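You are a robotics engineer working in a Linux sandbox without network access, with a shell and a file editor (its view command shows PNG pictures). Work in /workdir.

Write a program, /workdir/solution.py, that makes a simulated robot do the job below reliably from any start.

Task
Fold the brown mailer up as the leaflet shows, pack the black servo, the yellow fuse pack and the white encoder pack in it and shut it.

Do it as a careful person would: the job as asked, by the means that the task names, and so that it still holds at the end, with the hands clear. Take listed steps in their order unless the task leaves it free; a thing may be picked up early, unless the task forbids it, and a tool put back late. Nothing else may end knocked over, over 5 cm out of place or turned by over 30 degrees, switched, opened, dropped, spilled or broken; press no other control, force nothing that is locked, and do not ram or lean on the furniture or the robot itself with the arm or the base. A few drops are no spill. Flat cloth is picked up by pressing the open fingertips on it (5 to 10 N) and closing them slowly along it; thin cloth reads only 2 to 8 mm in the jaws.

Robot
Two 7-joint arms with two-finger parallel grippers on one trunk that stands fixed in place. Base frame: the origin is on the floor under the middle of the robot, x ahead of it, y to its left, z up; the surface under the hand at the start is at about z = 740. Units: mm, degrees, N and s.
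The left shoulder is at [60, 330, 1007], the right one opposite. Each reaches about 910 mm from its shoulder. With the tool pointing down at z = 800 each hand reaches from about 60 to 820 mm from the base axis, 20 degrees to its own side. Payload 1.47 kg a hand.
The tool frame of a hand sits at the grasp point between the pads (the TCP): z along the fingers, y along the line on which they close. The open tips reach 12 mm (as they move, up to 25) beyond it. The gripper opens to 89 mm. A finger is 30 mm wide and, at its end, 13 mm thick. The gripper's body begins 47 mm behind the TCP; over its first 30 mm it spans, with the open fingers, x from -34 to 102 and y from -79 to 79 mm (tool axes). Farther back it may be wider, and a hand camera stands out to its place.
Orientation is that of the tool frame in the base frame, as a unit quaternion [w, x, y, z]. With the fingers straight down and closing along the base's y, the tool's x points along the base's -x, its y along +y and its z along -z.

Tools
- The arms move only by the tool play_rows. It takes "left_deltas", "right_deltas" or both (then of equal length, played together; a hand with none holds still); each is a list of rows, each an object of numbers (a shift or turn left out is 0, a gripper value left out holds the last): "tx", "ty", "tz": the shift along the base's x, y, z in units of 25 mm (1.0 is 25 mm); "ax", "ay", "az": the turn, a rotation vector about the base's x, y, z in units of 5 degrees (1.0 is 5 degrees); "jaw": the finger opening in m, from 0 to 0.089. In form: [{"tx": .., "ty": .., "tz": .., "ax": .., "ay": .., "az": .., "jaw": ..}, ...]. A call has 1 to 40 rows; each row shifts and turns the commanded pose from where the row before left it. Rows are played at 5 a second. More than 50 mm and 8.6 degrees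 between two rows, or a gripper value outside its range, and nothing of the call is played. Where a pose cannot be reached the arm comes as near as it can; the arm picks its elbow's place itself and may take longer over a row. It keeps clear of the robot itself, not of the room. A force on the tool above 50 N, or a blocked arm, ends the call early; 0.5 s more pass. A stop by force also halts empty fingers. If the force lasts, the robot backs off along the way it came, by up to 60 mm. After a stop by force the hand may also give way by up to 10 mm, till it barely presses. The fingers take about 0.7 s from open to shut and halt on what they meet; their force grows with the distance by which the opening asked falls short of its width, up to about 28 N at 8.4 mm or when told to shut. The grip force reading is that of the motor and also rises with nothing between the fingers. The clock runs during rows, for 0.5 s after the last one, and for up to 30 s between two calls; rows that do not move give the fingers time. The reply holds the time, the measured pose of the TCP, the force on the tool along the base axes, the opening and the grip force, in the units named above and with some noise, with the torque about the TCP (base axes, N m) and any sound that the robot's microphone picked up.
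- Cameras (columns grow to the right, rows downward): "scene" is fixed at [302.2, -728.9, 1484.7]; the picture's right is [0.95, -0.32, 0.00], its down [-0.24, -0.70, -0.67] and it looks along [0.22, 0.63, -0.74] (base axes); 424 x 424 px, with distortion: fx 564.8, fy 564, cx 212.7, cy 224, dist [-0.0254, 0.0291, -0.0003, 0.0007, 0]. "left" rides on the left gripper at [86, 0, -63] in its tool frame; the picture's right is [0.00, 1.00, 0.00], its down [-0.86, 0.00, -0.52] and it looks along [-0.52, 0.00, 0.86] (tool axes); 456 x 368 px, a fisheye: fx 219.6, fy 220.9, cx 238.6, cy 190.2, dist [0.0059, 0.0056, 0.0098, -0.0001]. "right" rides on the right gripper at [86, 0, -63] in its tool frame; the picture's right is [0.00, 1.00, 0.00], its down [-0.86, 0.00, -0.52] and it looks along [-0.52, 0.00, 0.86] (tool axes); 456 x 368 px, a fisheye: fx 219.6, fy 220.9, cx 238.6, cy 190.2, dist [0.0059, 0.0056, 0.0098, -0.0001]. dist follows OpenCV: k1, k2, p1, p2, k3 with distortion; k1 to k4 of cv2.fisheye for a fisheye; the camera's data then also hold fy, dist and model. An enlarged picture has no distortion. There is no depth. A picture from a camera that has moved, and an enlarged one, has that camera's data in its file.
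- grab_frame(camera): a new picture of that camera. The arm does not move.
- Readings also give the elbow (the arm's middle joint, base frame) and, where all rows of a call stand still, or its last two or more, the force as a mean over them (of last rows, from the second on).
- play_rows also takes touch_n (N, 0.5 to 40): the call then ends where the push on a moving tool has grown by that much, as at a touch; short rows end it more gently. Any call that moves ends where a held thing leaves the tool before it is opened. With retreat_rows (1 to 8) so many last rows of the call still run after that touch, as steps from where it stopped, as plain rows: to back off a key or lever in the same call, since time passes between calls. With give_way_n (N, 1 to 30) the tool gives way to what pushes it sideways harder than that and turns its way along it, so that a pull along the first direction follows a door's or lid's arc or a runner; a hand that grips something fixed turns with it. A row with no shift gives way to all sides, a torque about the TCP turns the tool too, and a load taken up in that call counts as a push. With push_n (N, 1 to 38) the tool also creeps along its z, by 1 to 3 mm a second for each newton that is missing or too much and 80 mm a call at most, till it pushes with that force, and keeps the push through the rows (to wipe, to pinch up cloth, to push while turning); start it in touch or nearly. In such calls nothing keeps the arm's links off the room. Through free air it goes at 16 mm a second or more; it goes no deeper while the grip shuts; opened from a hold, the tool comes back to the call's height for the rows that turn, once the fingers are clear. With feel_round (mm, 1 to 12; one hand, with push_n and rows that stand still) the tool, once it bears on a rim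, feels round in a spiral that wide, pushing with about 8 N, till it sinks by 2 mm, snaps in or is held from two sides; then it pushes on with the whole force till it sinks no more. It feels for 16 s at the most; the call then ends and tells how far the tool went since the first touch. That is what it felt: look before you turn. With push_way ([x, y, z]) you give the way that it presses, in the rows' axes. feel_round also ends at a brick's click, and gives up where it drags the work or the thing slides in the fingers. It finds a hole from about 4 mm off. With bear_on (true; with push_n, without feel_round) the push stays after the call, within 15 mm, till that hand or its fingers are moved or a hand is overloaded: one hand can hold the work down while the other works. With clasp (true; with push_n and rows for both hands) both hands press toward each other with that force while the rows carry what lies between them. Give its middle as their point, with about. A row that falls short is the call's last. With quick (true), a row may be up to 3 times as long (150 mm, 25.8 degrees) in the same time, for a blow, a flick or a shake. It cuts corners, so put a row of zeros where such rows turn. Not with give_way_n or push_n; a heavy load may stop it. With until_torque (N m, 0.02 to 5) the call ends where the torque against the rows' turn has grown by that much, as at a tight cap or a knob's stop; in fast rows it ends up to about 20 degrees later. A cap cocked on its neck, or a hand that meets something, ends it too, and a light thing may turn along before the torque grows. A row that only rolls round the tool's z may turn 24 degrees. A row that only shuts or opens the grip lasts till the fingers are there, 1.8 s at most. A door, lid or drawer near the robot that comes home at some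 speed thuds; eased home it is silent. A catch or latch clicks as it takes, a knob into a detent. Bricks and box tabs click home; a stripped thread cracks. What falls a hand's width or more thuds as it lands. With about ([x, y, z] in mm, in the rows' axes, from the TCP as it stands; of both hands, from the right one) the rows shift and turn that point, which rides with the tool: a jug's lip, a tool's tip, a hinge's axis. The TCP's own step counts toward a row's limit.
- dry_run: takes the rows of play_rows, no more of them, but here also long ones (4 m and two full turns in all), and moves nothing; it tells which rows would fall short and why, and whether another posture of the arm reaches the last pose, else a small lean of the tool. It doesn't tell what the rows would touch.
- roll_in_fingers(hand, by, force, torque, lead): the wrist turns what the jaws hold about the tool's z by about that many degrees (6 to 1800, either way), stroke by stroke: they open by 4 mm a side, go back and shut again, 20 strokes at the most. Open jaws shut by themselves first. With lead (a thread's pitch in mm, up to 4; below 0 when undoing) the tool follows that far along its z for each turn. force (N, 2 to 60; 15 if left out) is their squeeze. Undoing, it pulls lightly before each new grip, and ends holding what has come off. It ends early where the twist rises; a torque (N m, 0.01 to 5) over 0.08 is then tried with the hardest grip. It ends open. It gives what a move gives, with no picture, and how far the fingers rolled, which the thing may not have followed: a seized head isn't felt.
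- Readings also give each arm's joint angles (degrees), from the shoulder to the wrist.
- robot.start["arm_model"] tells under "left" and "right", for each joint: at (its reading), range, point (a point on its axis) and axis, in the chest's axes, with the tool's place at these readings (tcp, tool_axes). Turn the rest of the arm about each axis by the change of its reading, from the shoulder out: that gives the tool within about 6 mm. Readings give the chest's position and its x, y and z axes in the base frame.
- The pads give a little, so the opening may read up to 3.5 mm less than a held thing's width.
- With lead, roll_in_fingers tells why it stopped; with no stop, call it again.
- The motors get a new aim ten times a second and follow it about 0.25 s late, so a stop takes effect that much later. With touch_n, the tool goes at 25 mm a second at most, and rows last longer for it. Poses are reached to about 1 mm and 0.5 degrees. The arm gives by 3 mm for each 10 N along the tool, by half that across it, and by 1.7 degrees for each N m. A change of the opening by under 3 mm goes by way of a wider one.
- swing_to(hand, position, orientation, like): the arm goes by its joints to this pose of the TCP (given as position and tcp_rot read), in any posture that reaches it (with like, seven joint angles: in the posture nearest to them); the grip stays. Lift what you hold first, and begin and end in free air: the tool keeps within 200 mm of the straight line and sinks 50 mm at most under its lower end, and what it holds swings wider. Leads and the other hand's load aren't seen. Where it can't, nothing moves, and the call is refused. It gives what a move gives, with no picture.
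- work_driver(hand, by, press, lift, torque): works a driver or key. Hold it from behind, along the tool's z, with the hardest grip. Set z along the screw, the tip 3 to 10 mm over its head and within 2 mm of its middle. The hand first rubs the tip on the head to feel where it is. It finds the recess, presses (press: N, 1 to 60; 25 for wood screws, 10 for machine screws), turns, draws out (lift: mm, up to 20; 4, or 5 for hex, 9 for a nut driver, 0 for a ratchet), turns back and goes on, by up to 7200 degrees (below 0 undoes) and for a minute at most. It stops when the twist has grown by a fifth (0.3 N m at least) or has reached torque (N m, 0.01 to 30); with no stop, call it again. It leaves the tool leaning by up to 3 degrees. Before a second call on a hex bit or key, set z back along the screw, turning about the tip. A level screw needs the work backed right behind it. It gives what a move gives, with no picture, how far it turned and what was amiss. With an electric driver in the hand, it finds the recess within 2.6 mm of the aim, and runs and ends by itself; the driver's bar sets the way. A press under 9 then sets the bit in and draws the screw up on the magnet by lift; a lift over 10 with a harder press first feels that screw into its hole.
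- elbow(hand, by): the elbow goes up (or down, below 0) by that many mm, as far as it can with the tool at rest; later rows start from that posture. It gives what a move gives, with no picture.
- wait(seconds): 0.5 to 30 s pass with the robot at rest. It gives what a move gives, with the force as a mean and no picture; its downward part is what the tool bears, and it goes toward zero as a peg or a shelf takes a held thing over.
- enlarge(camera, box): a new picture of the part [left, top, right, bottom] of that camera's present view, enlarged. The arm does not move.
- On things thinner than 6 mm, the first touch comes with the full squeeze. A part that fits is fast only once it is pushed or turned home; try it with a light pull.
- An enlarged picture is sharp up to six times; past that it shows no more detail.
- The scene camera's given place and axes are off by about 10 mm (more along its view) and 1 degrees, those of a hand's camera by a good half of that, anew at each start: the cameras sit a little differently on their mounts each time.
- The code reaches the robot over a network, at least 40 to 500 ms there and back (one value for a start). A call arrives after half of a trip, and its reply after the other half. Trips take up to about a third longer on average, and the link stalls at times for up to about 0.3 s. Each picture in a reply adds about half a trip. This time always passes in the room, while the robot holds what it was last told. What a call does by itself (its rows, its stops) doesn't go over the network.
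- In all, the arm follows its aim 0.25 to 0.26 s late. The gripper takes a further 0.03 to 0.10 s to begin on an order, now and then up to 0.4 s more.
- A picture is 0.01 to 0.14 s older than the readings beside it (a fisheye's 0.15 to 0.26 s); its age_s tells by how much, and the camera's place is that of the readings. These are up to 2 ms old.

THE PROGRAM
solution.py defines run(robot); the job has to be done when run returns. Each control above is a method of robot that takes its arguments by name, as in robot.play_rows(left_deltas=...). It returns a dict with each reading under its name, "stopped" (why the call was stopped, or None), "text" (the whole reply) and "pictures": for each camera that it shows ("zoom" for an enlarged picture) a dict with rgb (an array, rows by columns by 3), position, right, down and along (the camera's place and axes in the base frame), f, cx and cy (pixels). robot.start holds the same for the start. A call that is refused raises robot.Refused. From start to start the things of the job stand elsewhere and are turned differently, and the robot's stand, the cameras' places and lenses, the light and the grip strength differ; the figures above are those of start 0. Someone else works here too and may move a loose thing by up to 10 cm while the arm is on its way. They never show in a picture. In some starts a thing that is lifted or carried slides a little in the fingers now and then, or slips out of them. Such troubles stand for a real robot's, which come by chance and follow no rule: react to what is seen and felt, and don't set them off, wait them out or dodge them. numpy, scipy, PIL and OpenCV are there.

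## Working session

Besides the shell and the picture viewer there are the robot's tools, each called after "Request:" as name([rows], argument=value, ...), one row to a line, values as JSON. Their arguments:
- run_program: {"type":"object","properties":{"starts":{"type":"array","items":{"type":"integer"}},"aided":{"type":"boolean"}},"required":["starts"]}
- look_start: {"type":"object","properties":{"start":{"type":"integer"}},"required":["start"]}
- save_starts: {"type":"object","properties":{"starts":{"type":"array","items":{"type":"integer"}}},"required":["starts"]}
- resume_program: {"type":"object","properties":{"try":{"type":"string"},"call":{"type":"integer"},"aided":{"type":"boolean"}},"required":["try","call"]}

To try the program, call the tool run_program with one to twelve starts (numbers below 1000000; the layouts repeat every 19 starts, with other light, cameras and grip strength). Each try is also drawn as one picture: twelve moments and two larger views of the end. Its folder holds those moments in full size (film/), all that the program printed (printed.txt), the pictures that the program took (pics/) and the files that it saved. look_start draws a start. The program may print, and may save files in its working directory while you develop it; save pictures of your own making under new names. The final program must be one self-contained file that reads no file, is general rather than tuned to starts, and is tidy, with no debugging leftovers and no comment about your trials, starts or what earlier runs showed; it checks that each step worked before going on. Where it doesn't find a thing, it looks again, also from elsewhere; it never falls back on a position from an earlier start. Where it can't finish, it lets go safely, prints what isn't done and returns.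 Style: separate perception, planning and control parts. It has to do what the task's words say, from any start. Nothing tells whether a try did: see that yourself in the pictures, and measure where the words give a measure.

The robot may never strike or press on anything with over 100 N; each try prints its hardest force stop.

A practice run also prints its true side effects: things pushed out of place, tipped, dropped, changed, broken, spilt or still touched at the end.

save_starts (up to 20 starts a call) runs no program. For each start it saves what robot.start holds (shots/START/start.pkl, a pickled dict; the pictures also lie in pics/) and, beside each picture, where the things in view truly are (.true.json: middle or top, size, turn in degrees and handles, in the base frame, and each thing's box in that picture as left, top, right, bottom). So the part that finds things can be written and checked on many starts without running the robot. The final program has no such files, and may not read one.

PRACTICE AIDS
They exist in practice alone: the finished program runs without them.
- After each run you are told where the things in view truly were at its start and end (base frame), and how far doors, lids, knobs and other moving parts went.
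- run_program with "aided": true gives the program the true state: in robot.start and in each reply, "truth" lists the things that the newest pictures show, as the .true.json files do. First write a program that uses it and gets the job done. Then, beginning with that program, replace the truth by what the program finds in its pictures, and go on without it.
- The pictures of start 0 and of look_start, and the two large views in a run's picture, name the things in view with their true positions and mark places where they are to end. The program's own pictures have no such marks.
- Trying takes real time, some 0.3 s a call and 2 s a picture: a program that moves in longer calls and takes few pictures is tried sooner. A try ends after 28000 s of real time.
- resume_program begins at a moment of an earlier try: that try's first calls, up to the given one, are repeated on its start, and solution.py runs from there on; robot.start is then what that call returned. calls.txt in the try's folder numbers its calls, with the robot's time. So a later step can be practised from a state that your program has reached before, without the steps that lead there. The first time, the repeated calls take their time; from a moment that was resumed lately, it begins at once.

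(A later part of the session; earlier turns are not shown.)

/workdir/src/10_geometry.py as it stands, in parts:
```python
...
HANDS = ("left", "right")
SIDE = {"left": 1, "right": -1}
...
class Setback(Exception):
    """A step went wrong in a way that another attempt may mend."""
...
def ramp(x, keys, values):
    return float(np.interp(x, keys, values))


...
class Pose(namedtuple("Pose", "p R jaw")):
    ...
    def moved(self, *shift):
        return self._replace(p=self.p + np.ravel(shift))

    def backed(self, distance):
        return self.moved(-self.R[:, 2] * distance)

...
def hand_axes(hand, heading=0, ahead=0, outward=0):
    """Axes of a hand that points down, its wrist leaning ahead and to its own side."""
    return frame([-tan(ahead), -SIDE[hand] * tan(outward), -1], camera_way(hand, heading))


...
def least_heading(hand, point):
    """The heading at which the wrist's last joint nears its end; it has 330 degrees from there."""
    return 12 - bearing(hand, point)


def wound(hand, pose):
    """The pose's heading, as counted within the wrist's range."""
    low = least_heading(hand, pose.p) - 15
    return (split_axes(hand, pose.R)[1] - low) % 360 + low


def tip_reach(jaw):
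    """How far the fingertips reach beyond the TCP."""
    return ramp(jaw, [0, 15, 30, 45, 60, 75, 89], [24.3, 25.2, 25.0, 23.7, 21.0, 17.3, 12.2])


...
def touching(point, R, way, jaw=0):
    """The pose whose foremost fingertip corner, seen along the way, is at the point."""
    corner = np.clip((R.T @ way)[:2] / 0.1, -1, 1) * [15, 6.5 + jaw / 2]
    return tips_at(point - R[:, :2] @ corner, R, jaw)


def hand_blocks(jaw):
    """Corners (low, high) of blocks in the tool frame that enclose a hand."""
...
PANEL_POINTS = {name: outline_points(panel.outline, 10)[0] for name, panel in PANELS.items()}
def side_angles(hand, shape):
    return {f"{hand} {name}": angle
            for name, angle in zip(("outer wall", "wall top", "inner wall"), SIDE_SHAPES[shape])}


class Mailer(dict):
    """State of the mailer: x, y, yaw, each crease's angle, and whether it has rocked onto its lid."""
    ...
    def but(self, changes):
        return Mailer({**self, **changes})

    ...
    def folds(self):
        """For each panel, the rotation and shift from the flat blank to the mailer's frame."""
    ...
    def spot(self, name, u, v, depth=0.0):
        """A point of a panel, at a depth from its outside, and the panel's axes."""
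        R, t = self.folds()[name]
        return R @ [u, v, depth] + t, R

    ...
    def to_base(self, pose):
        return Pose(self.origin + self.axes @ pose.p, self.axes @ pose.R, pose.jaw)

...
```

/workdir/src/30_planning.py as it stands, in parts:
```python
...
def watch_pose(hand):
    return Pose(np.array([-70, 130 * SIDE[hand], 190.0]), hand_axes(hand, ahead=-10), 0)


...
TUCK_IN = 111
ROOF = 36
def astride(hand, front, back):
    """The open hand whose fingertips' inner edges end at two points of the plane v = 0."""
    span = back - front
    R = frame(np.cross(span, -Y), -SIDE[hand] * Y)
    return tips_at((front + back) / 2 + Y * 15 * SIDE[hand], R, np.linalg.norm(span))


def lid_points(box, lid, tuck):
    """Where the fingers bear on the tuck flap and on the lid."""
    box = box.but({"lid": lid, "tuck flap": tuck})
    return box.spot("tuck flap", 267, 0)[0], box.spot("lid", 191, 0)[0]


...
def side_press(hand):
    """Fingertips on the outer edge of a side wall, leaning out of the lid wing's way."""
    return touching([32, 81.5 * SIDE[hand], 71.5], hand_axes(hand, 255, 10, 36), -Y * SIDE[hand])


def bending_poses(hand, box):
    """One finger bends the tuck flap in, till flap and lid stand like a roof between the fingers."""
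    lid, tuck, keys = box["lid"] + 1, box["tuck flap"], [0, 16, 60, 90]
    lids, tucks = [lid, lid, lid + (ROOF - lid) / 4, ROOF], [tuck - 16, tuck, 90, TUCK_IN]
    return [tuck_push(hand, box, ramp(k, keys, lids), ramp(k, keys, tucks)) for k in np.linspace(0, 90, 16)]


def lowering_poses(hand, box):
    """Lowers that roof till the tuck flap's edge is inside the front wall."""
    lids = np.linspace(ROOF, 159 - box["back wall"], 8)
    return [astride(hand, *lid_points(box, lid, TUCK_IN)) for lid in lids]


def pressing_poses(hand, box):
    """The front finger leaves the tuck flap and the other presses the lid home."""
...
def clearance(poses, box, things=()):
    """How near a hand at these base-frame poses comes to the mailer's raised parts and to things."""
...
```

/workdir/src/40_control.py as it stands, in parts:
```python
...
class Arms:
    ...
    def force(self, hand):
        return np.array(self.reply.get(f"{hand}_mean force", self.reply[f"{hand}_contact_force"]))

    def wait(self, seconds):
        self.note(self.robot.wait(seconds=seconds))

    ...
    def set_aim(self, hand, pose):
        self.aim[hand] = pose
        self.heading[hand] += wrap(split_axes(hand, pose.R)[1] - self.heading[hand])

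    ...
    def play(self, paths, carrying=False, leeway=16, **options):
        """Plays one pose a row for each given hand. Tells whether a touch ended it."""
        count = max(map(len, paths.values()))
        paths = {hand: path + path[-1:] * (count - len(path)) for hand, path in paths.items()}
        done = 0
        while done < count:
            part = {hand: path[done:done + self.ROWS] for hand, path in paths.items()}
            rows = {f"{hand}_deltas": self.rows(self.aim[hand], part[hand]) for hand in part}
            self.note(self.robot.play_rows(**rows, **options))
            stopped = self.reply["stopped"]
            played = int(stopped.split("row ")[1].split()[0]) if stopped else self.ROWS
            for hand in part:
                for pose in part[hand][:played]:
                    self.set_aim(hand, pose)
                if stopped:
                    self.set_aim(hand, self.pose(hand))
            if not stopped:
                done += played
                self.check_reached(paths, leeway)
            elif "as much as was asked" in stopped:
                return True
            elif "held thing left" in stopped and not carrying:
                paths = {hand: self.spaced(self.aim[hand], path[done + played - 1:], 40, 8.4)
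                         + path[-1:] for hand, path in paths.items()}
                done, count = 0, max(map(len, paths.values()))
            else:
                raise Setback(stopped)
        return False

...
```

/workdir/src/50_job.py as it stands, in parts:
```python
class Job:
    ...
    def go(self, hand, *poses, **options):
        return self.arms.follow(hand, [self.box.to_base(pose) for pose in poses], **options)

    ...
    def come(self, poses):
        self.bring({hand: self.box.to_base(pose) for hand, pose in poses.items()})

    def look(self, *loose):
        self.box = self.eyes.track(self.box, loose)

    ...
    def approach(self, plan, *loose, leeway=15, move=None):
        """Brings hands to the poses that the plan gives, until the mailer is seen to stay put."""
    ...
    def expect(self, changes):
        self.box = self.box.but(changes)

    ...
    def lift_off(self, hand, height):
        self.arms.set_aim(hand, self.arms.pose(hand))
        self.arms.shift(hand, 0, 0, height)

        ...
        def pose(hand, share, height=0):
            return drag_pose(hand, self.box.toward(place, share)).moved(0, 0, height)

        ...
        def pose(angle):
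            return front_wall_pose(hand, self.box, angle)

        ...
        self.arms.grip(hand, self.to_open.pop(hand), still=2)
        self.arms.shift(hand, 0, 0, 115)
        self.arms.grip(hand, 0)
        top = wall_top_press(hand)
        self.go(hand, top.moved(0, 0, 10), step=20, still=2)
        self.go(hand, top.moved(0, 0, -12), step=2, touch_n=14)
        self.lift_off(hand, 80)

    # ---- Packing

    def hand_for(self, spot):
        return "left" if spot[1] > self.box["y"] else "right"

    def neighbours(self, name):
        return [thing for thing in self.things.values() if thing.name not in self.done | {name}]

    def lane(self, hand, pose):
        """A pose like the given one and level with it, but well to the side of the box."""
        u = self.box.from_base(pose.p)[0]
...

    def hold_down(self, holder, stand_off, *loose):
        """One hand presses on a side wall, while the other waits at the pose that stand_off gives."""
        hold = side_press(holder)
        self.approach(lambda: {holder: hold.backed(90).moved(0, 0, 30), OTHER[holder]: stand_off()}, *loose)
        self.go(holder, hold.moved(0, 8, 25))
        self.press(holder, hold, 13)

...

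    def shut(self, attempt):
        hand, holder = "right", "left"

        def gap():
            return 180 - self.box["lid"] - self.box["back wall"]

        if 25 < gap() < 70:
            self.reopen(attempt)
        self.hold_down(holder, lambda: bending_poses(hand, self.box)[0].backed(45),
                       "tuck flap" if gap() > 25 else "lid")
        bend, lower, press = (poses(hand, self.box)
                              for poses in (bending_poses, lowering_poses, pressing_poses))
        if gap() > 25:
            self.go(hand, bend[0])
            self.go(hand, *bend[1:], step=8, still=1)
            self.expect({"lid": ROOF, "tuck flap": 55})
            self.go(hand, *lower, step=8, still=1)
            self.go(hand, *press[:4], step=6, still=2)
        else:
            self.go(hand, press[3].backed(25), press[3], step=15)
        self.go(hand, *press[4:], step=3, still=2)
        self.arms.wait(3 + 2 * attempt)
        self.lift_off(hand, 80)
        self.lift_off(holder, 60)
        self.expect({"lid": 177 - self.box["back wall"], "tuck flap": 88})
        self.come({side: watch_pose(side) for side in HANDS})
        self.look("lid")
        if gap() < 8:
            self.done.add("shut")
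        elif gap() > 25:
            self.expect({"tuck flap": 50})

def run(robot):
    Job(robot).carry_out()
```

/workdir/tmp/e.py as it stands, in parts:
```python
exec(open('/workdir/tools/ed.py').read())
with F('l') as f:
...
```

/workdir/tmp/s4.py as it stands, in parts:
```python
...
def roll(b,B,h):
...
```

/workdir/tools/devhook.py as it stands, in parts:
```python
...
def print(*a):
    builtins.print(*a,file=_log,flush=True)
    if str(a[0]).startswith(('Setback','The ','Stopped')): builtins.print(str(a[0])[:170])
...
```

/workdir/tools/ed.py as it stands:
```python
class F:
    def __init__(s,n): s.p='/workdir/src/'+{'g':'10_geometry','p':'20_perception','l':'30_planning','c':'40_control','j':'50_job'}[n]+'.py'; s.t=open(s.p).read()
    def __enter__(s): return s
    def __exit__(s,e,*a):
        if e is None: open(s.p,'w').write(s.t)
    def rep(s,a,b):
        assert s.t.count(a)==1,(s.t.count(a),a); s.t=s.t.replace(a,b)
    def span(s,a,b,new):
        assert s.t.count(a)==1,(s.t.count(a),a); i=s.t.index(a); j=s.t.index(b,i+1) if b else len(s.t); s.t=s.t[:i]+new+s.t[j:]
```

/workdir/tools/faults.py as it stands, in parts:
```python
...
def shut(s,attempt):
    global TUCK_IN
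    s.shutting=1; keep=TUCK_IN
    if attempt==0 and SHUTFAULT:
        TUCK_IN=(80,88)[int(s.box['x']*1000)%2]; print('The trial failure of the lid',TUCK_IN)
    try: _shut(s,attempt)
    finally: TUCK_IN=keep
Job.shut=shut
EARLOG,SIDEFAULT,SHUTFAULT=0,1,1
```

```bash
cd /workdir; sed -n '60,90p' tools/chk.py; grep -n "def scan" -A28 src/20_perception.py; grep -n "def variants" -A22 src/20_perception.py; cat > tmp/hold_opt.py <<'E'
import glob,numpy as np,itertools
src=''.join(open(f).read() for f in sorted(glob.glob('/workdir/src/*.py'))); exec(src)
box=Mailer(x=0,y=0,yaw=0,**{'front wall':86,'back wall':85,'lid':1,'tuck flap':46,'left lid wing':86,'right lid wing':90})
for h in HANDS: box=box.but(side_angles(h,'standing')).but({h+' front ear':89.5,h+' back ear':89.5})
def hp(P,d=12):
    lo,hi=hand_blocks(P.jaw); o=[]
    for a,b in zip(lo,hi):
        o.append(np.stack(np.meshgrid(*[np.linspace(p,q,int((q-p)/d)+2) for p,q in zip(a,b)]),-1).reshape(-1,3))
    return np.vstack(o)@P.R.T+P.p
def dist(pts,P,skip=False):
    lo,hi=hand_blocks(P.jaw); l=((pts-P.p)@P.R)[:,None]
    d=np.linalg.norm(np.maximum(0,np.maximum(lo-l,l-hi)),axis=2)
    if skip: d=d[:,[1,2,3,5,6,7,8,9,10,11]]
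    return d.min()
R=[bending_poses('right',box)[0].backed(45)]+bending_poses('right',box)[::3]+lowering_poses('right',box)[::2]+pressing_poses('right',box)
rp=np.vstack([hp(P,20) for P in R]); rp=rp[rp[:,1]>30]
lp=[]
for lid in range(0,95,6):
    f=box.but({'lid':lid,'tuck flap':ramp(lid,[0,36],[46,111])}).folds()
    for n in('lid','left lid wing','tuck flap'): lp.append(PANEL_POINTS[n]@f[n][0].T+f[n][1])
lp=np.vstack(lp); lp=lp[(lp[:,1]>60)&(lp[:,2]>80)]
def contact(P):
    c=np.array([(a*15,b*6.5,tip_reach(0)) for a,b in((1,1),(1,-1),(-1,-1),(-1,1))])@P.R.T+P.p
    def low(v):
        z=[a[2]+(b[2]-a[2])*(v-a[1])/(b[1]-a[1]) for a,b in zip(c,np.roll(c,-1,0)) if min(a[1],b[1])<=v<=max(a[1],b[1]) and abs(a[1]-b[1])>1e-6]
        return min(z) if z else np.nan
    return [np.degrees(np.arctan((low(v-.2)-low(v+.2))/.4)) for v in(85,89.4,92)],low(89.4),c
if __name__=='__main__':
    P=side_press('left'); print('now',contact(P)[:2],dist(rp,P),dist(lp,P,True))
    out=[]
    for u,hd,ah,ou in itertools.product((20,32,42),range(225,316,10),(0,10,20,30,40),(16,20,24,28,32,36)):
        P=touching([u,81.5,71.5],hand_axes('left',hd,ah,ou),-Y); t,z,c=contact(P)
        if not max(t)<27: continue
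        P=P.moved(0,0,66.3-z); a,b=dist(rp,P),dist(lp,P,True)
        if a>18 and b>3: out.append((round(max(t)),np.round(t),u,hd,ah,ou,round(a),round(b),round(71.5+66.3-z,1)))
    for o in sorted(out,key=lambda o:o[0])[:60]: print(o)
E
time python3 tmp/hold_opt.py
```

```text
    return R@np.array(m['tcp'])+t+[0,0,1007],R@np.array(m['tool_axes']).T,np.array(pts)+[0,0,1007]
def ik(h,p,R,q0=None):
    m=AM[h]; lo,hi=np.array(m['range']).T; q0=np.array(m['at']) if q0 is None else q0; home=np.array(m['at'])
    def f(q):
        a,Q,pts=armfk(h,q); return np.r_[a-p,Rot.from_matrix(Q@R.T).as_rotvec(degrees=True)*3,0.01*(q-home)[:6],0.03*max(0,1050-pts[3][2])]
    r=least_squares(f,np.clip(q0,lo+1,hi-1),bounds=(lo,hi),max_nfev=60); return np.linalg.norm(r.fun[:6]),r.x
def reach(h,p,R):
    best=None
    for q7 in (-150,-50,50,150):
        q0=np.array(AM[h]['at']); q0[6]=q7; e,q=ik(h,p,R,q0)
        if best is None or e<best[0]-0.2: best=(e,q)
    return best
class FB(Box):
    def __init__(s,**A): s.o=np.zeros(3); s.R=np.eye(3); s.A=A
def natural(h,p,R,sw=15):
    """q4,q6,q7 for an elbow-up posture swung out by sw"""
    m=AM[h]; s=1 if h=='left' else -1; S=np.array([60,330*s,1007.]); q=np.array(m['at'],float)
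    def f(q):
        a,Q,pts=armfk(h,q); d=unit(pts[4]-S); up=unit(Z-d*d[2]); out=np.cross(up,d)*s; e=pts[3]-S
        return np.r_[a-p,Rot.from_matrix(Q@R.T).as_rotvec(degrees=True)*3,np.degrees(np.arctan2(e@out,e@up))-sw,0.02*q[4]]
    best=None
    for q7 in (-120,0,120):
        q0=q.copy(); q0[6]=q7; r=least_squares(f,q0,max_nfev=40); x=(r.x+180)%360-180; x[3]=r.x[3]
        c=r.cost+1e-3*abs(x[4])
        if best is None or c<best[0]: best=(c,x,np.linalg.norm(r.fun[:6]))
        if best[2]<0.5 and abs(best[1][4])<90: break
    return best[1],best[2]
def cam(deg,s=1):
    """camera heading: 0 toward robot, + toward the box's middle"""
    return np.array([-np.cos(np.radians(deg)),-s*np.sin(np.radians(deg)),0])
264:def scan(views, box, parts):
265-    """Tries each of the parts through its states; a change has to be borne out clearly."""
266-    for part in parts:
267-        changes = [{}] + variants(box, part)
268-        scores = [cover(views, RIMS.placed(box.but(change)))
269-                  - 0.25 * max((abs(angle - box[key]) for key, angle in change.items()), default=0)
270-                  for change in changes]
271-        if max(scores) > scores[0] + 6:
272-            box = box.but(changes[int(np.argmax(scores))])
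273-    return box
274-
275-
276-# ---- The things to pack
277-
278-class Evidence:
279-    """How much each pixel of a view speaks for one of the things."""
280-
281-    def __init__(self, view, name, box):
282-        self.view, self.name = view, name
283-        self.scale = view.focal[0] / (view.place[2] - TABLE_Z)
284-        rims, raised = RIMS.placed(box), np.zeros(view.light.shape, np.uint8)
285-        for panel in np.split(rims, RIMS.breaks):
286-            if panel[:, 2].max() > TABLE_Z + 12:
287-                fill(raised, view.project(panel))
288-        self.open = view.usable & (cv2.dilate(raised, np.ones((5, 5))) == 0)
289-        self.ground = self.open & view.on_table
290-        self.shades = np.log(view.light), view.yellow
291-        light = view.light / self.shaped(view.light * self.ground + 1, cv2.MORPH_CLOSE, 75)
292-        label = np.maximum(soft(light, 0.6, 0.15), 0.7 * soft(view.red, 0.7, 0.2) - 0.3)
254:def variants(box, part):
255-    """The states that a crease, or a whole side, may be in."""
256-    if part == "rocked":
257-        return [{part: 1 - box[part]}]
258-    if part in HANDS:
259-        return [side_angles(part, shape) for shape in SIDE_SHAPES]
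260-    angles = {"front wall": (0, 111), "back wall": (0, 101)}.get(part, (-15, 121))
261-    return [{part: angle} for angle in range(*angles, 5)]
262-
263-
264-def scan(views, box, parts):
265-    """Tries each of the parts through its states; a change has to be borne out clearly."""
266-    for part in parts:
267-        changes = [{}] + variants(box, part)
268-        scores = [cover(views, RIMS.placed(box.but(change)))
269-                  - 0.25 * max((abs(angle - box[key]) for key, angle in change.items()), default=0)
270-                  for change in changes]
271-        if max(scores) > scores[0] + 6:
272-            box = box.but(changes[int(np.argmax(scores))])
273-    return box
274-
275-
276-# ---- The things to pack
now ([np.float64(37.82222296557459), np.float64(37.82222296557459), np.float64(37.82222296557523)], np.float64(65.36722264179052)) 37.47421397637092 13.704644377681968
(2, array([2., 2., 2.]), 42, 285, 40, 16, 23, 7, np.float64(75.1))
(4, array([4., 4., 4.]), 32, 285, 40, 20, 20, 8, np.float64(75.4))
(4, array([4., 4., 4.]), 42, 285, 40, 20, 25, 11, np.float64(75.4))
(7, array([7., 7., 7.]), 32, 275, 40, 16, 23, 5, np.float64(74.2))
(7, array([7., 7., 7.]), 32, 285, 40, 24, 24, 11, np.float64(75.8))
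(7, array([7., 7., 7.]), 42, 275, 40, 16, 27, 12, np.float64(74.2))
(7, array([7., 7., 7.]), 42, 285, 40, 24, 27, 12, np.float64(75.8))
(9, array([9., 9., 9.]), 42, 285, 30, 20, 19, 8, np.float64(74.2))
(10, array([10., 10., 10.]), 20, 285, 40, 28, 26, 6, np.float64(76.2))
(10, array([10., 10., 10.]), 32, 275, 40, 20, 27, 7, np.float64(74.6))
(10, array([10., 10., 10.]), 32, 285, 40, 28, 28, 11, np.float64(76.2))
(10, array([10., 10., 10.]), 42, 275, 40, 20, 30, 12, np.float64(74.6))
(10, array([10., 10., 10.]), 42, 285, 40, 28, 30, 12, np.float64(76.2))
(12, array([12., 12., 12.]), 20, 285, 40, 32, 29, 11, np.float64(76.6))
(12, array([12., 12., 12.]), 32, 275, 40, 24, 32, 9, np.float64(74.9))
(12, array([12., 12., 12.]), 32, 285, 30, 24, 23, 3, np.float64(74.6))
(12, array([12., 12., 12.]), 32, 285, 40, 32, 32, 11, np.float64(76.6))
(12, array([12., 12., 12.]), 42, 265, 40, 16, 34, 7, np.float64(69.3))
(12, array([12., 12., 12.]), 42, 275, 40, 24, 34, 13, np.float64(74.9))
(12, array([12., 12., 12.]), 42, 285, 30, 24, 25, 11, np.float64(74.6))
(12, array([12., 12., 12.]), 42, 285, 40, 32, 34, 13, np.float64(76.6))
(13, array([13., 13., 13.]), 42, 275, 30, 20, 30, 4, np.float64(73.8))
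(15, array([15., 15., 15.]), 20, 275, 40, 28, 31, 7, np.float64(75.3))
(15, array([15., 15., 15.]), 20, 285, 40, 36, 31, 12, np.float64(77.0))
(15, array([15., 15., 15.]), 32, 275, 40, 28, 36, 12, np.float64(75.3))
(15, array([15., 15., 15.]), 32, 285, 30, 28, 25, 9, np.float64(75.1))
(15, array([15., 15., 15.]), 32, 285, 40, 36, 35, 12, np.float64(77.0))
(15, array([15., 15., 15.]), 42, 265, 40, 20, 39, 9, np.float64(69.7))
(15, array([15., 15., 15.]), 42, 275, 40, 28, 38, 13, np.float64(75.3))
(15, array([15., 15., 15.]), 42, 285, 30, 28, 31, 12, np.float64(75.1))
(15, array([15., 15., 15.]), 42, 285, 40, 36, 37, 13, np.float64(77.0))
(16, array([16., 16., 16.]), 20, 275, 30, 24, 22, 4, np.float64(74.3))
(16, array([16., 16., 16.]), 32, 275, 30, 24, 27, 5, np.float64(74.3))
(16, array([16., 16., 16.]), 42, 275, 30, 24, 34, 8, np.float64(74.3))
(17, array([17., 17., 17.]), 20, 275, 40, 32, 33, 12, np.float64(75.7))
(17, array([17., 17., 17.]), 32, 265, 40, 24, 40, 7, np.float64(70.1))
(17, array([17., 17., 17.]), 32, 275, 40, 32, 39, 12, np.float64(75.7))
(17, array([17., 17., 17.]), 42, 255, 40, 16, 43, 6, np.float64(68.8))
(17, array([17., 17., 17.]), 42, 265, 30, 20, 24, 4, np.float64(69.6))
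(17, array([17., 17., 17.]), 42, 265, 40, 24, 44, 12, np.float64(70.1))
(17, array([17., 17., 17.]), 42, 275, 40, 32, 42, 13, np.float64(75.7))
(18, array([18., 18., 18.]), 20, 285, 30, 32, 20, 11, np.float64(75.6))
(18, array([18., 18., 18.]), 32, 285, 30, 32, 27, 11, np.float64(75.6))
(18, array([18., 18., 18.]), 42, 285, 30, 32, 34, 12, np.float64(75.6))
(19, array([19., 19., 19.]), 20, 275, 30, 28, 26, 10, np.float64(74.8))
(19, array([19., 19., 19.]), 32, 275, 30, 28, 30, 12, np.float64(74.8))
(19, array([19., 19., 19.]), 42, 275, 30, 28, 36, 13, np.float64(74.8))
(20, array([20., 20., 20.]), 20, 265, 40, 28, 35, 7, np.float64(70.5))
(20, array([20., 20., 20.]), 20, 275, 40, 36, 35, 12, np.float64(76.1))
(20, array([20., 20., 20.]), 32, 255, 40, 20, 39, 5, np.float64(69.2))
(20, array([20., 20., 20.]), 32, 265, 40, 28, 42, 12, np.float64(70.5))
(20, array([20., 20., 20.]), 32, 275, 40, 36, 42, 12, np.float64(76.1))
(20, array([20., 20., 20.]), 42, 255, 40, 20, 45, 10, np.float64(69.2))
(20, array([20., 20., 20.]), 42, 265, 40, 28, 47, 13, np.float64(70.5))
(20, array([20., 20., 20.]), 42, 275, 20, 24, 21, 9, np.float64(73.2))
(20, array([20., 20., 20.]), 42, 275, 40, 36, 45, 13, np.float64(76.1))
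(20, array([20., 20., 20.]), 42, 285, 20, 28, 20, 11, np.float64(73.8))
(21, array([21., 21., 21.]), 32, 265, 30, 24, 25, 6, np.float64(70.0))
(21, array([21., 21., 21.]), 42, 265, 30, 24, 30, 11, np.float64(70.0))
(22, array([22., 22., 22.]), 20, 285, 30, 36, 23, 11, np.float64(76.1))
real	0m2.987s
user	0m2.815s
sys	0m0.169s
```

```bash
cd /workdir; cp -r src old/src_061; cat > tmp/e1.py <<'E'
exec(open('/workdir/tools/ed.py').read())
with F('l') as f:
    f.rep('''    """Fingertips on the outer edge of a side wall, leaning out of the lid wing's way."""
    return touching([32, 81.5 * SIDE[hand], 71.5], hand_axes(hand, 255, 10, 36), -Y * SIDE[hand])
''','''    """The fingertips' edge lies nearly level across a side wall, out of the lid wing's way."""
    return touching([36, 81.5 * SIDE[hand], 74.5], hand_axes(hand, 278, 31, 27), -Y * SIDE[hand])
''')
    f.rep('''def lowering_poses(hand, box):''','''def buckling_poses(hand, box):
    """Makes that roof of a lid that is half open, by pushing the flap's edge toward the lid's hinge."""
    bent = box.but({"lid": ROOF - 1, "tuck flap": TUCK_IN + 3})
    first, last = (state.spot("tuck flap", 286, 0)[0] for state in (box, bent))
    start, end = first - [8, 0, 10], last - [0, 0, 10]
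    return [astride(hand, start, start + X * 88), astride(hand, end, end + X * 74),
            astride(hand, last + Z * 3, bent.spot("lid", 178, 0)[0]),
            astride(hand, *lid_points(box, ROOF, TUCK_IN))]


def lowering_poses(hand, box):''')
    f.rep('''# ---- Packing

Slot =''','''def lid_gap(box):
    return 180 - box["lid"] - box["back wall"]


def shutting_strokes(hand, box):
    """Poses, each lot with its rows' length, that shut a lid which is upright, half open or ajar."""
    press = pressing_poses(hand, box)
    if lid_gap(box) < 25:
        return [([press[3].backed(25)], 40), (press[3:4], 15), (press[4:], 3)]
    roof = (bending_poses if lid_gap(box) > 70 else buckling_poses)(hand, box)
    return [(roof[:1], 40), (roof[1:], 8), (lowering_poses(hand, box), 8), (press[:4], 6), (press[4:], 3)]


# ---- Packing

Slot =''')
with F('c') as f:
    f.rep('''                break
        self.set_aim(hand, self.pose(hand))
''','''                break
        self.set_aim(hand, self.pose(hand))
        if self.force(hand)[2] < newtons / 3:
            raise Setback(f"the {hand} hand has slipped off what it pressed on")
''')
s=open('/workdir/src/50_job.py').read()
a=s.index('    def hold_down(self'); b=s.index('\n\ndef run(robot)')
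s=s[:a]+'''    def shut(self, attempt):
        hand, holder, hold = "right", "left", side_press("left")

        def stand_off():
            return shutting_strokes(hand, self.box)[0][0][0].backed(45)

        loose = ["lid"] * (lid_gap(self.box) < 70) + ["tuck flap"] * (lid_gap(self.box) > 25)
        self.approach(lambda: {holder: hold.backed(90).moved(0, 0, 30), hand: stand_off()}, *loose)
        self.go(holder, hold.moved(0, 8, 25))
        self.press(holder, hold, 13)
        for poses, step in shutting_strokes(hand, self.box):
            self.go(hand, *poses, step=step, still=2)
        self.arms.wait(3 + 2 * attempt)
        self.lift_off(hand, 80)
        self.lift_off(holder, 60)
        self.expect({"lid": 177 - self.box["back wall"], "tuck flap": 88})
        self.come({side: watch_pose(side) for side in HANDS})
        self.look("lid")
        if lid_gap(self.box) < 8:
            self.done.add("shut")
        elif lid_gap(self.box) > 25:
            self.expect({"tuck flap": 45})
'''+s[b:]
open('/workdir/src/50_job.py','w').write(s)
E
python3 tmp/e1.py; cat > tmp/c1.py <<'E'
exec(open('/workdir/tmp/hold_opt.py').read().split("if __name__")[0])
G={}; exec(open('/workdir/tools/chk.py').read(),G)
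P=side_press('left'); t,z,c=contact(P); print(t,z,c.round(1),dist(rp,P),dist(lp,P,True))
for x in (440,470,520,570):
  for y in (-40,30):
    b=box.but({'x':x,'y':y})
    for Q in (P,P.backed(90).moved(0,0,30),P.moved(0,0,60)):
        B=b.to_base(Q); q,e=G['natural']('left',B.p,B.R); print(x,y,q.round(),round(e,1),'wound %.0f'%(wound('left',B)-least_heading('left',B.p)))
for lid,tuck in((50,45),(56,25),(35,35)):
    b=box.but({'lid':lid,'tuck flap':tuck,'x':460})
    for Q in buckling_poses('right',b):
        B=b.to_base(Q); q,e=G['natural']('right',B.p,B.R)
        print(lid,tuck,Q.p.round(),Q.R[:,2].round(2),round(Q.jaw),'hands %.0f'%dist(hp(Q),P),'clear %.1f'%clearance([B],b),q.round(),round(e,1))
    print('stand-off',clearance([b.to_base(buckling_poses('right',b)[0].backed(45))],b), dist(hp(buckling_poses('right',b)[0].backed(45)),P.backed(90).moved(0,0,30)))
print(G['AM']['left']['range'])
E
python3 tmp/c1.py
```

```text
[np.float64(16.843712570598218), np.float64(16.843712570596356), np.float64(16.843712570598218)] 65.35863577984814 [[ 37.3 110.3  59. ]
 [ 26.6 108.8  66.2]
 [ 36.   81.5  74.5]
 [ 46.7  83.   67.3]] 31.687370670674674 9.645947421250263
440 -40 [ 175.  -34. -153.  102.   19.   68.  114.] 0.0 wound 304
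440 -40 [ 171.  -32. -152.   87.   17.   85.  117.] 0.0 wound 298
440 -40 [ 172.  -29. -149.  100.   19.   74.  117.] 0.0 wound 304
440 30 [ 166.  -32. -151.  106.   16.   70.  109.] 0.0 wound 296
440 30 [ 163.  -30. -151.   90.   15.   88.  112.] 0.0 wound 290
440 30 [ 161.  -27. -146.  104.   17.   77.  112.] 0.0 wound 296
470 -40 [ 178.  -39. -156.   94.   19.   71.  114.] 0.0 wound 302
470 -40 [ 175.  -38. -156.   77.   17.   89.  118.] 0.0 wound 296
470 -40 [ 176.  -34. -153.   92.   19.   78.  118.] 0.0 wound 302
470 30 [ 169.  -36. -154.   98.   16.   73.  110.] 0.0 wound 295
470 30 [ 167.  -36. -155.   80.   15.   91.  112.] 0.0 wound 289
470 30 [ 166.  -32. -151.   96.   16.   80.  112.] 0.0 wound 295
520 -40 [-178.  -48. -160.   77.   17.   79.  116.] 0.0 wound 299
520 -40 [-179.  -51. -161.   54.   17.   99.  119.] 0.0 wound 294
520 -40 [-179.  -44. -158.   75.   18.   85.  118.] 0.0 wound 299
520 30 [ 174.  -45. -159.   82.   15.   80.  111.] 0.0 wound 293
520 30 [ 174.  -48. -160.   58.   14.  100.  114.] 0.0 wound 288
520 30 [ 173.  -41. -157.   79.   15.   86.  113.] 0.0 wound 293
570 -40 [-175.  -60. -163.   54.   16.   89.  117.] 0.0 wound 297
570 -40 [  2.  70.  36.  23.  -0. 108. 126.] 13.8 wound 293
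570 -40 [-175.  -57. -162.   49.   17.   96.  120.] 0.0 wound 297
570 30 [ 178.  -56. -162.   61.   14.   89.  112.] 0.0 wound 291
570 30 [ -3.  69.  34.  23.  -0. 112. 121.] 10.2 wound 287
570 30 [ 178.  -53. -161.   57.   15.   96.  115.] 0.0 wound 291
50 45 [-37. -15. 146.] [ 0.  0. -1.] 88 hands 46 clear 8.0 [ 161.  -16. -117.  121.  -18.   53.  -36.] 0.0
50 45 [  9. -15. 122.] [ 0.  0. -1.] 74 hands 24 clear 11.9 [ 177.  -21. -136.  114.  -19.   51.  -39.] 0.0
50 45 [  3. -15. 137.] [-0.  0. -1.] 61 hands 31 clear 11.4 [ 175.  -20. -133.  114.  -17.   54.  -40.] 0.0
50 45 [  4. -15. 152.] [-0.1  0.  -1. ] 45 hands 37 clear 2.6 [ 176.  -20. -134.  110.  -14.   59.  -42.] 0.0
stand-off 37.26875366845525 86.11460206574496
56 25 [-43. -15. 151.] [ 0.  0. -1.] 88 hands 53 clear 7.7 [ 158.  -16. -113.  122.  -18.   53.  -35.] 0.0
56 25 [  9. -15. 122.] [ 0.  0. -1.] 74 hands 24 clear 4.2 [ 177.  -21. -136.  114.  -19.   51.  -39.] 0.0
56 25 [  3. -15. 137.] [-0.  0. -1.] 61 hands 31 clear 3.8 [ 175.  -20. -133.  114.  -17.   54.  -40.] 0.0
56 25 [  4. -15. 152.] [-0.1  0.  -1. ] 45 hands 37 clear 0.0 [ 176.  -20. -134.  110.  -14.   59.  -42.] 0.0
stand-off 37.156828857070394 90.49430942633754
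35 35 [ -9. -15. 187.] [ 0.  0. -1.] 88 hands 59 clear 7.4 [ 163.  -16. -119.  113.  -16.   60.  -39.] 0.0
35 35 [  9. -15. 122.] [ 0.  0. -1.] 74 hands 24 clear 0.0 [ 177.  -21. -136.  114.  -19.   51.  -39.] 0.0
35 35 [  3. -15. 137.] [-0.  0. -1.] 61 hands 31 clear 0.0 [ 175.  -20. -133.  114.  -17.   54.  -40.] 0.0
35 35 [  4. -15. 152.] [-0.1  0.  -1. ] 45 hands 37 clear 0.0 [ 176.  -20. -134.  110.  -14.   59.  -42.] 0.0
stand-off 37.017718920357645 70.72616182555868
[[-175.0, 175.0], [-116.0, 118.0], [-175.0, 175.0], [-3.0, 181.0], [-175.0, 175.0], [-95.0, 178.0], [-175.0, 175.0]]
```

```bash
cd /workdir; for d in runs/056_* runs/057_* runs/058_*; do sed -n '/## shut/,$p' $d/log.txt | grep -m1 ' v[0-9]' | grep -o '([0-9.,-]*)' | head -1; done | tr '\n' ' '; python3 - <<'E'
exec(open('/workdir/tools/ed.py').read())
with F('j') as f:
    f.rep("{holder: hold.backed(90).moved(0, 0, 30), hand: stand_off()}","{holder: hold.moved(10, 45, 95), hand: stand_off()}")
s=open('/workdir/tools/faults.py').read()
s=s.replace("EARLOG,SIDEFAULT,SHUTFAULT=0,1,1","EARLOG,SIDEFAULT,SHUTFAULT=0,0,1").replace("TUCK_IN=(80,88)[","TUCK_IN=(76,82)[")
open('/workdir/tools/faults.py','w').write(s)
E
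sh tools/mk.sh dev tools/faults.py; cat tools/mk.sh; python3 -c "import ast;ast.parse(open('solution.py').read())"; sed -n '60,100p' tools/mock.py
```

```text
(473.1,-17.0,-0.2) (452.6,3.6,-3.7) (481.8,-39.8,0.0) (465.5,-18.4,-2.3) (468.3,-23.3,-0.5) (467.8,0.2,-1.4) (454.1,-20.4,-0.4) (470.5,-15.2,-0.8) (464.7,-18.6,-1.3) (480.9,-15.3,-3.5) (496.5,-19.9,-2.0) (481.8,-15.3,-2.2) (461.2,-14.2,-2.2) (467.7,36.4,0.4) (479.9,-17.7,-2.8) (465.0,-17.4,-2.9) (486.7,-38.4,1.7) (454.2,-39.0,-3.1) (461.4,5.9,-1.5) (482.1,0.5,1.3) (484.2,-16.8,1.5) (467.3,-16.5,1.2) (477.0,-22.5,2.0) (527.1,-20.8,-4.0) (464.0,45.1,-1.2) (441.2,4.9,-2.7) (467.8,-6.0,-1.4) (476.9,-15.9,-2.4) (461.6,-18.0,-1.7) (482.6,1.5,2.5) (451.6,-17.7,0.9) (477.3,-19.3,-1.2) cd /workdir
case "$1" in
 truth) cat src/*.py tools/devhook.py tools/truthhook.py;;
 dev) cat src/*.py tools/devhook.py tools/eyehook.py;;
 *) cat src/*.py;;
esac > solution.py
[ -n "$2" ] && cat $2 >> solution.py
python3 -c "import ast;ast.parse(open('solution.py').read())"
        def calibrate(s,v,b): return b
        table=Table(edge,0.,edge+470,450,-620)
        def find_thing(s,n,v,b,*a): return things[n]
        def track(s,b,l): looks[0]+=2; return b
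        def is_packed(s,*a): return True
    globals()['Eyes']=E; job=rb.job=Job(rb)
    tr=job.arms.travel
    def travel(*a,**k): rb.free=True; tr(*a,**k); rb.free=False
    job.arms.travel=travel; ins=job.insist
    def insist(what,*a): rb.step=what; ins(what,*a)
    job.insist=insist
    job.check_held=lambda *a:None
    sd=job.carry
    def set_down(hand,name,grasp,way,pose):
        sd(hand,name,grasp,way,pose); print('   put',name,pose.p.round()) if not way else 0; things[name]=things[name]._replace(x=pose.p[0],y=pose.p[1])
    job.carry=set_down
    if y is not None:
        cp=choose_places
        def cp2(*a):
            P=cp(*a); P.at_back['y']=P.at_work['y']=y; return P
        globals()['choose_places']=cp2
    job.carry_out()
    if y is not None: globals()['choose_places']=cp
    print('edge',edge,'at',[(round(p['x']),p['y']) for p in job.places[:3]],'t %.0f calls %d pics %d'%(rb.t,rb.calls,looks[0]))
    for (st,k),(v,l) in rb.rep.items():
        if v<0: print('  %-28s %-8s %5.0f  %s'%(st,k,v,l))
def layout(i):
    import json; T={}
    for c in ('scene','left','right'):
        for t in json.load(open(f'/workdir/shots/{i}/pics/000_{c}.true.json'))['things']: T[t['name']]=t
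    m=T['brown mailer']; E={0:228,11:228,2:278,3:278,10:278,13:278,14:278,16:278,5:330,18:330,7:428}
    return Mailer(x=m['centre'][0],y=m['centre'][1],yaw=m['yaw']+90),E.get(i,378),{n:Thing(n,*T[n]['centre'][:2],T[n]['yaw'],BODIES[n]) for n in BODIES}
if __name__=='__main__':
    for i in sys.argv[2:]:
        i,*y=i.split(':'); print('== layout',i); simulate(*layout(int(i)),ik=int(sys.argv[1]),y=float(y[0]) if y else None)
```

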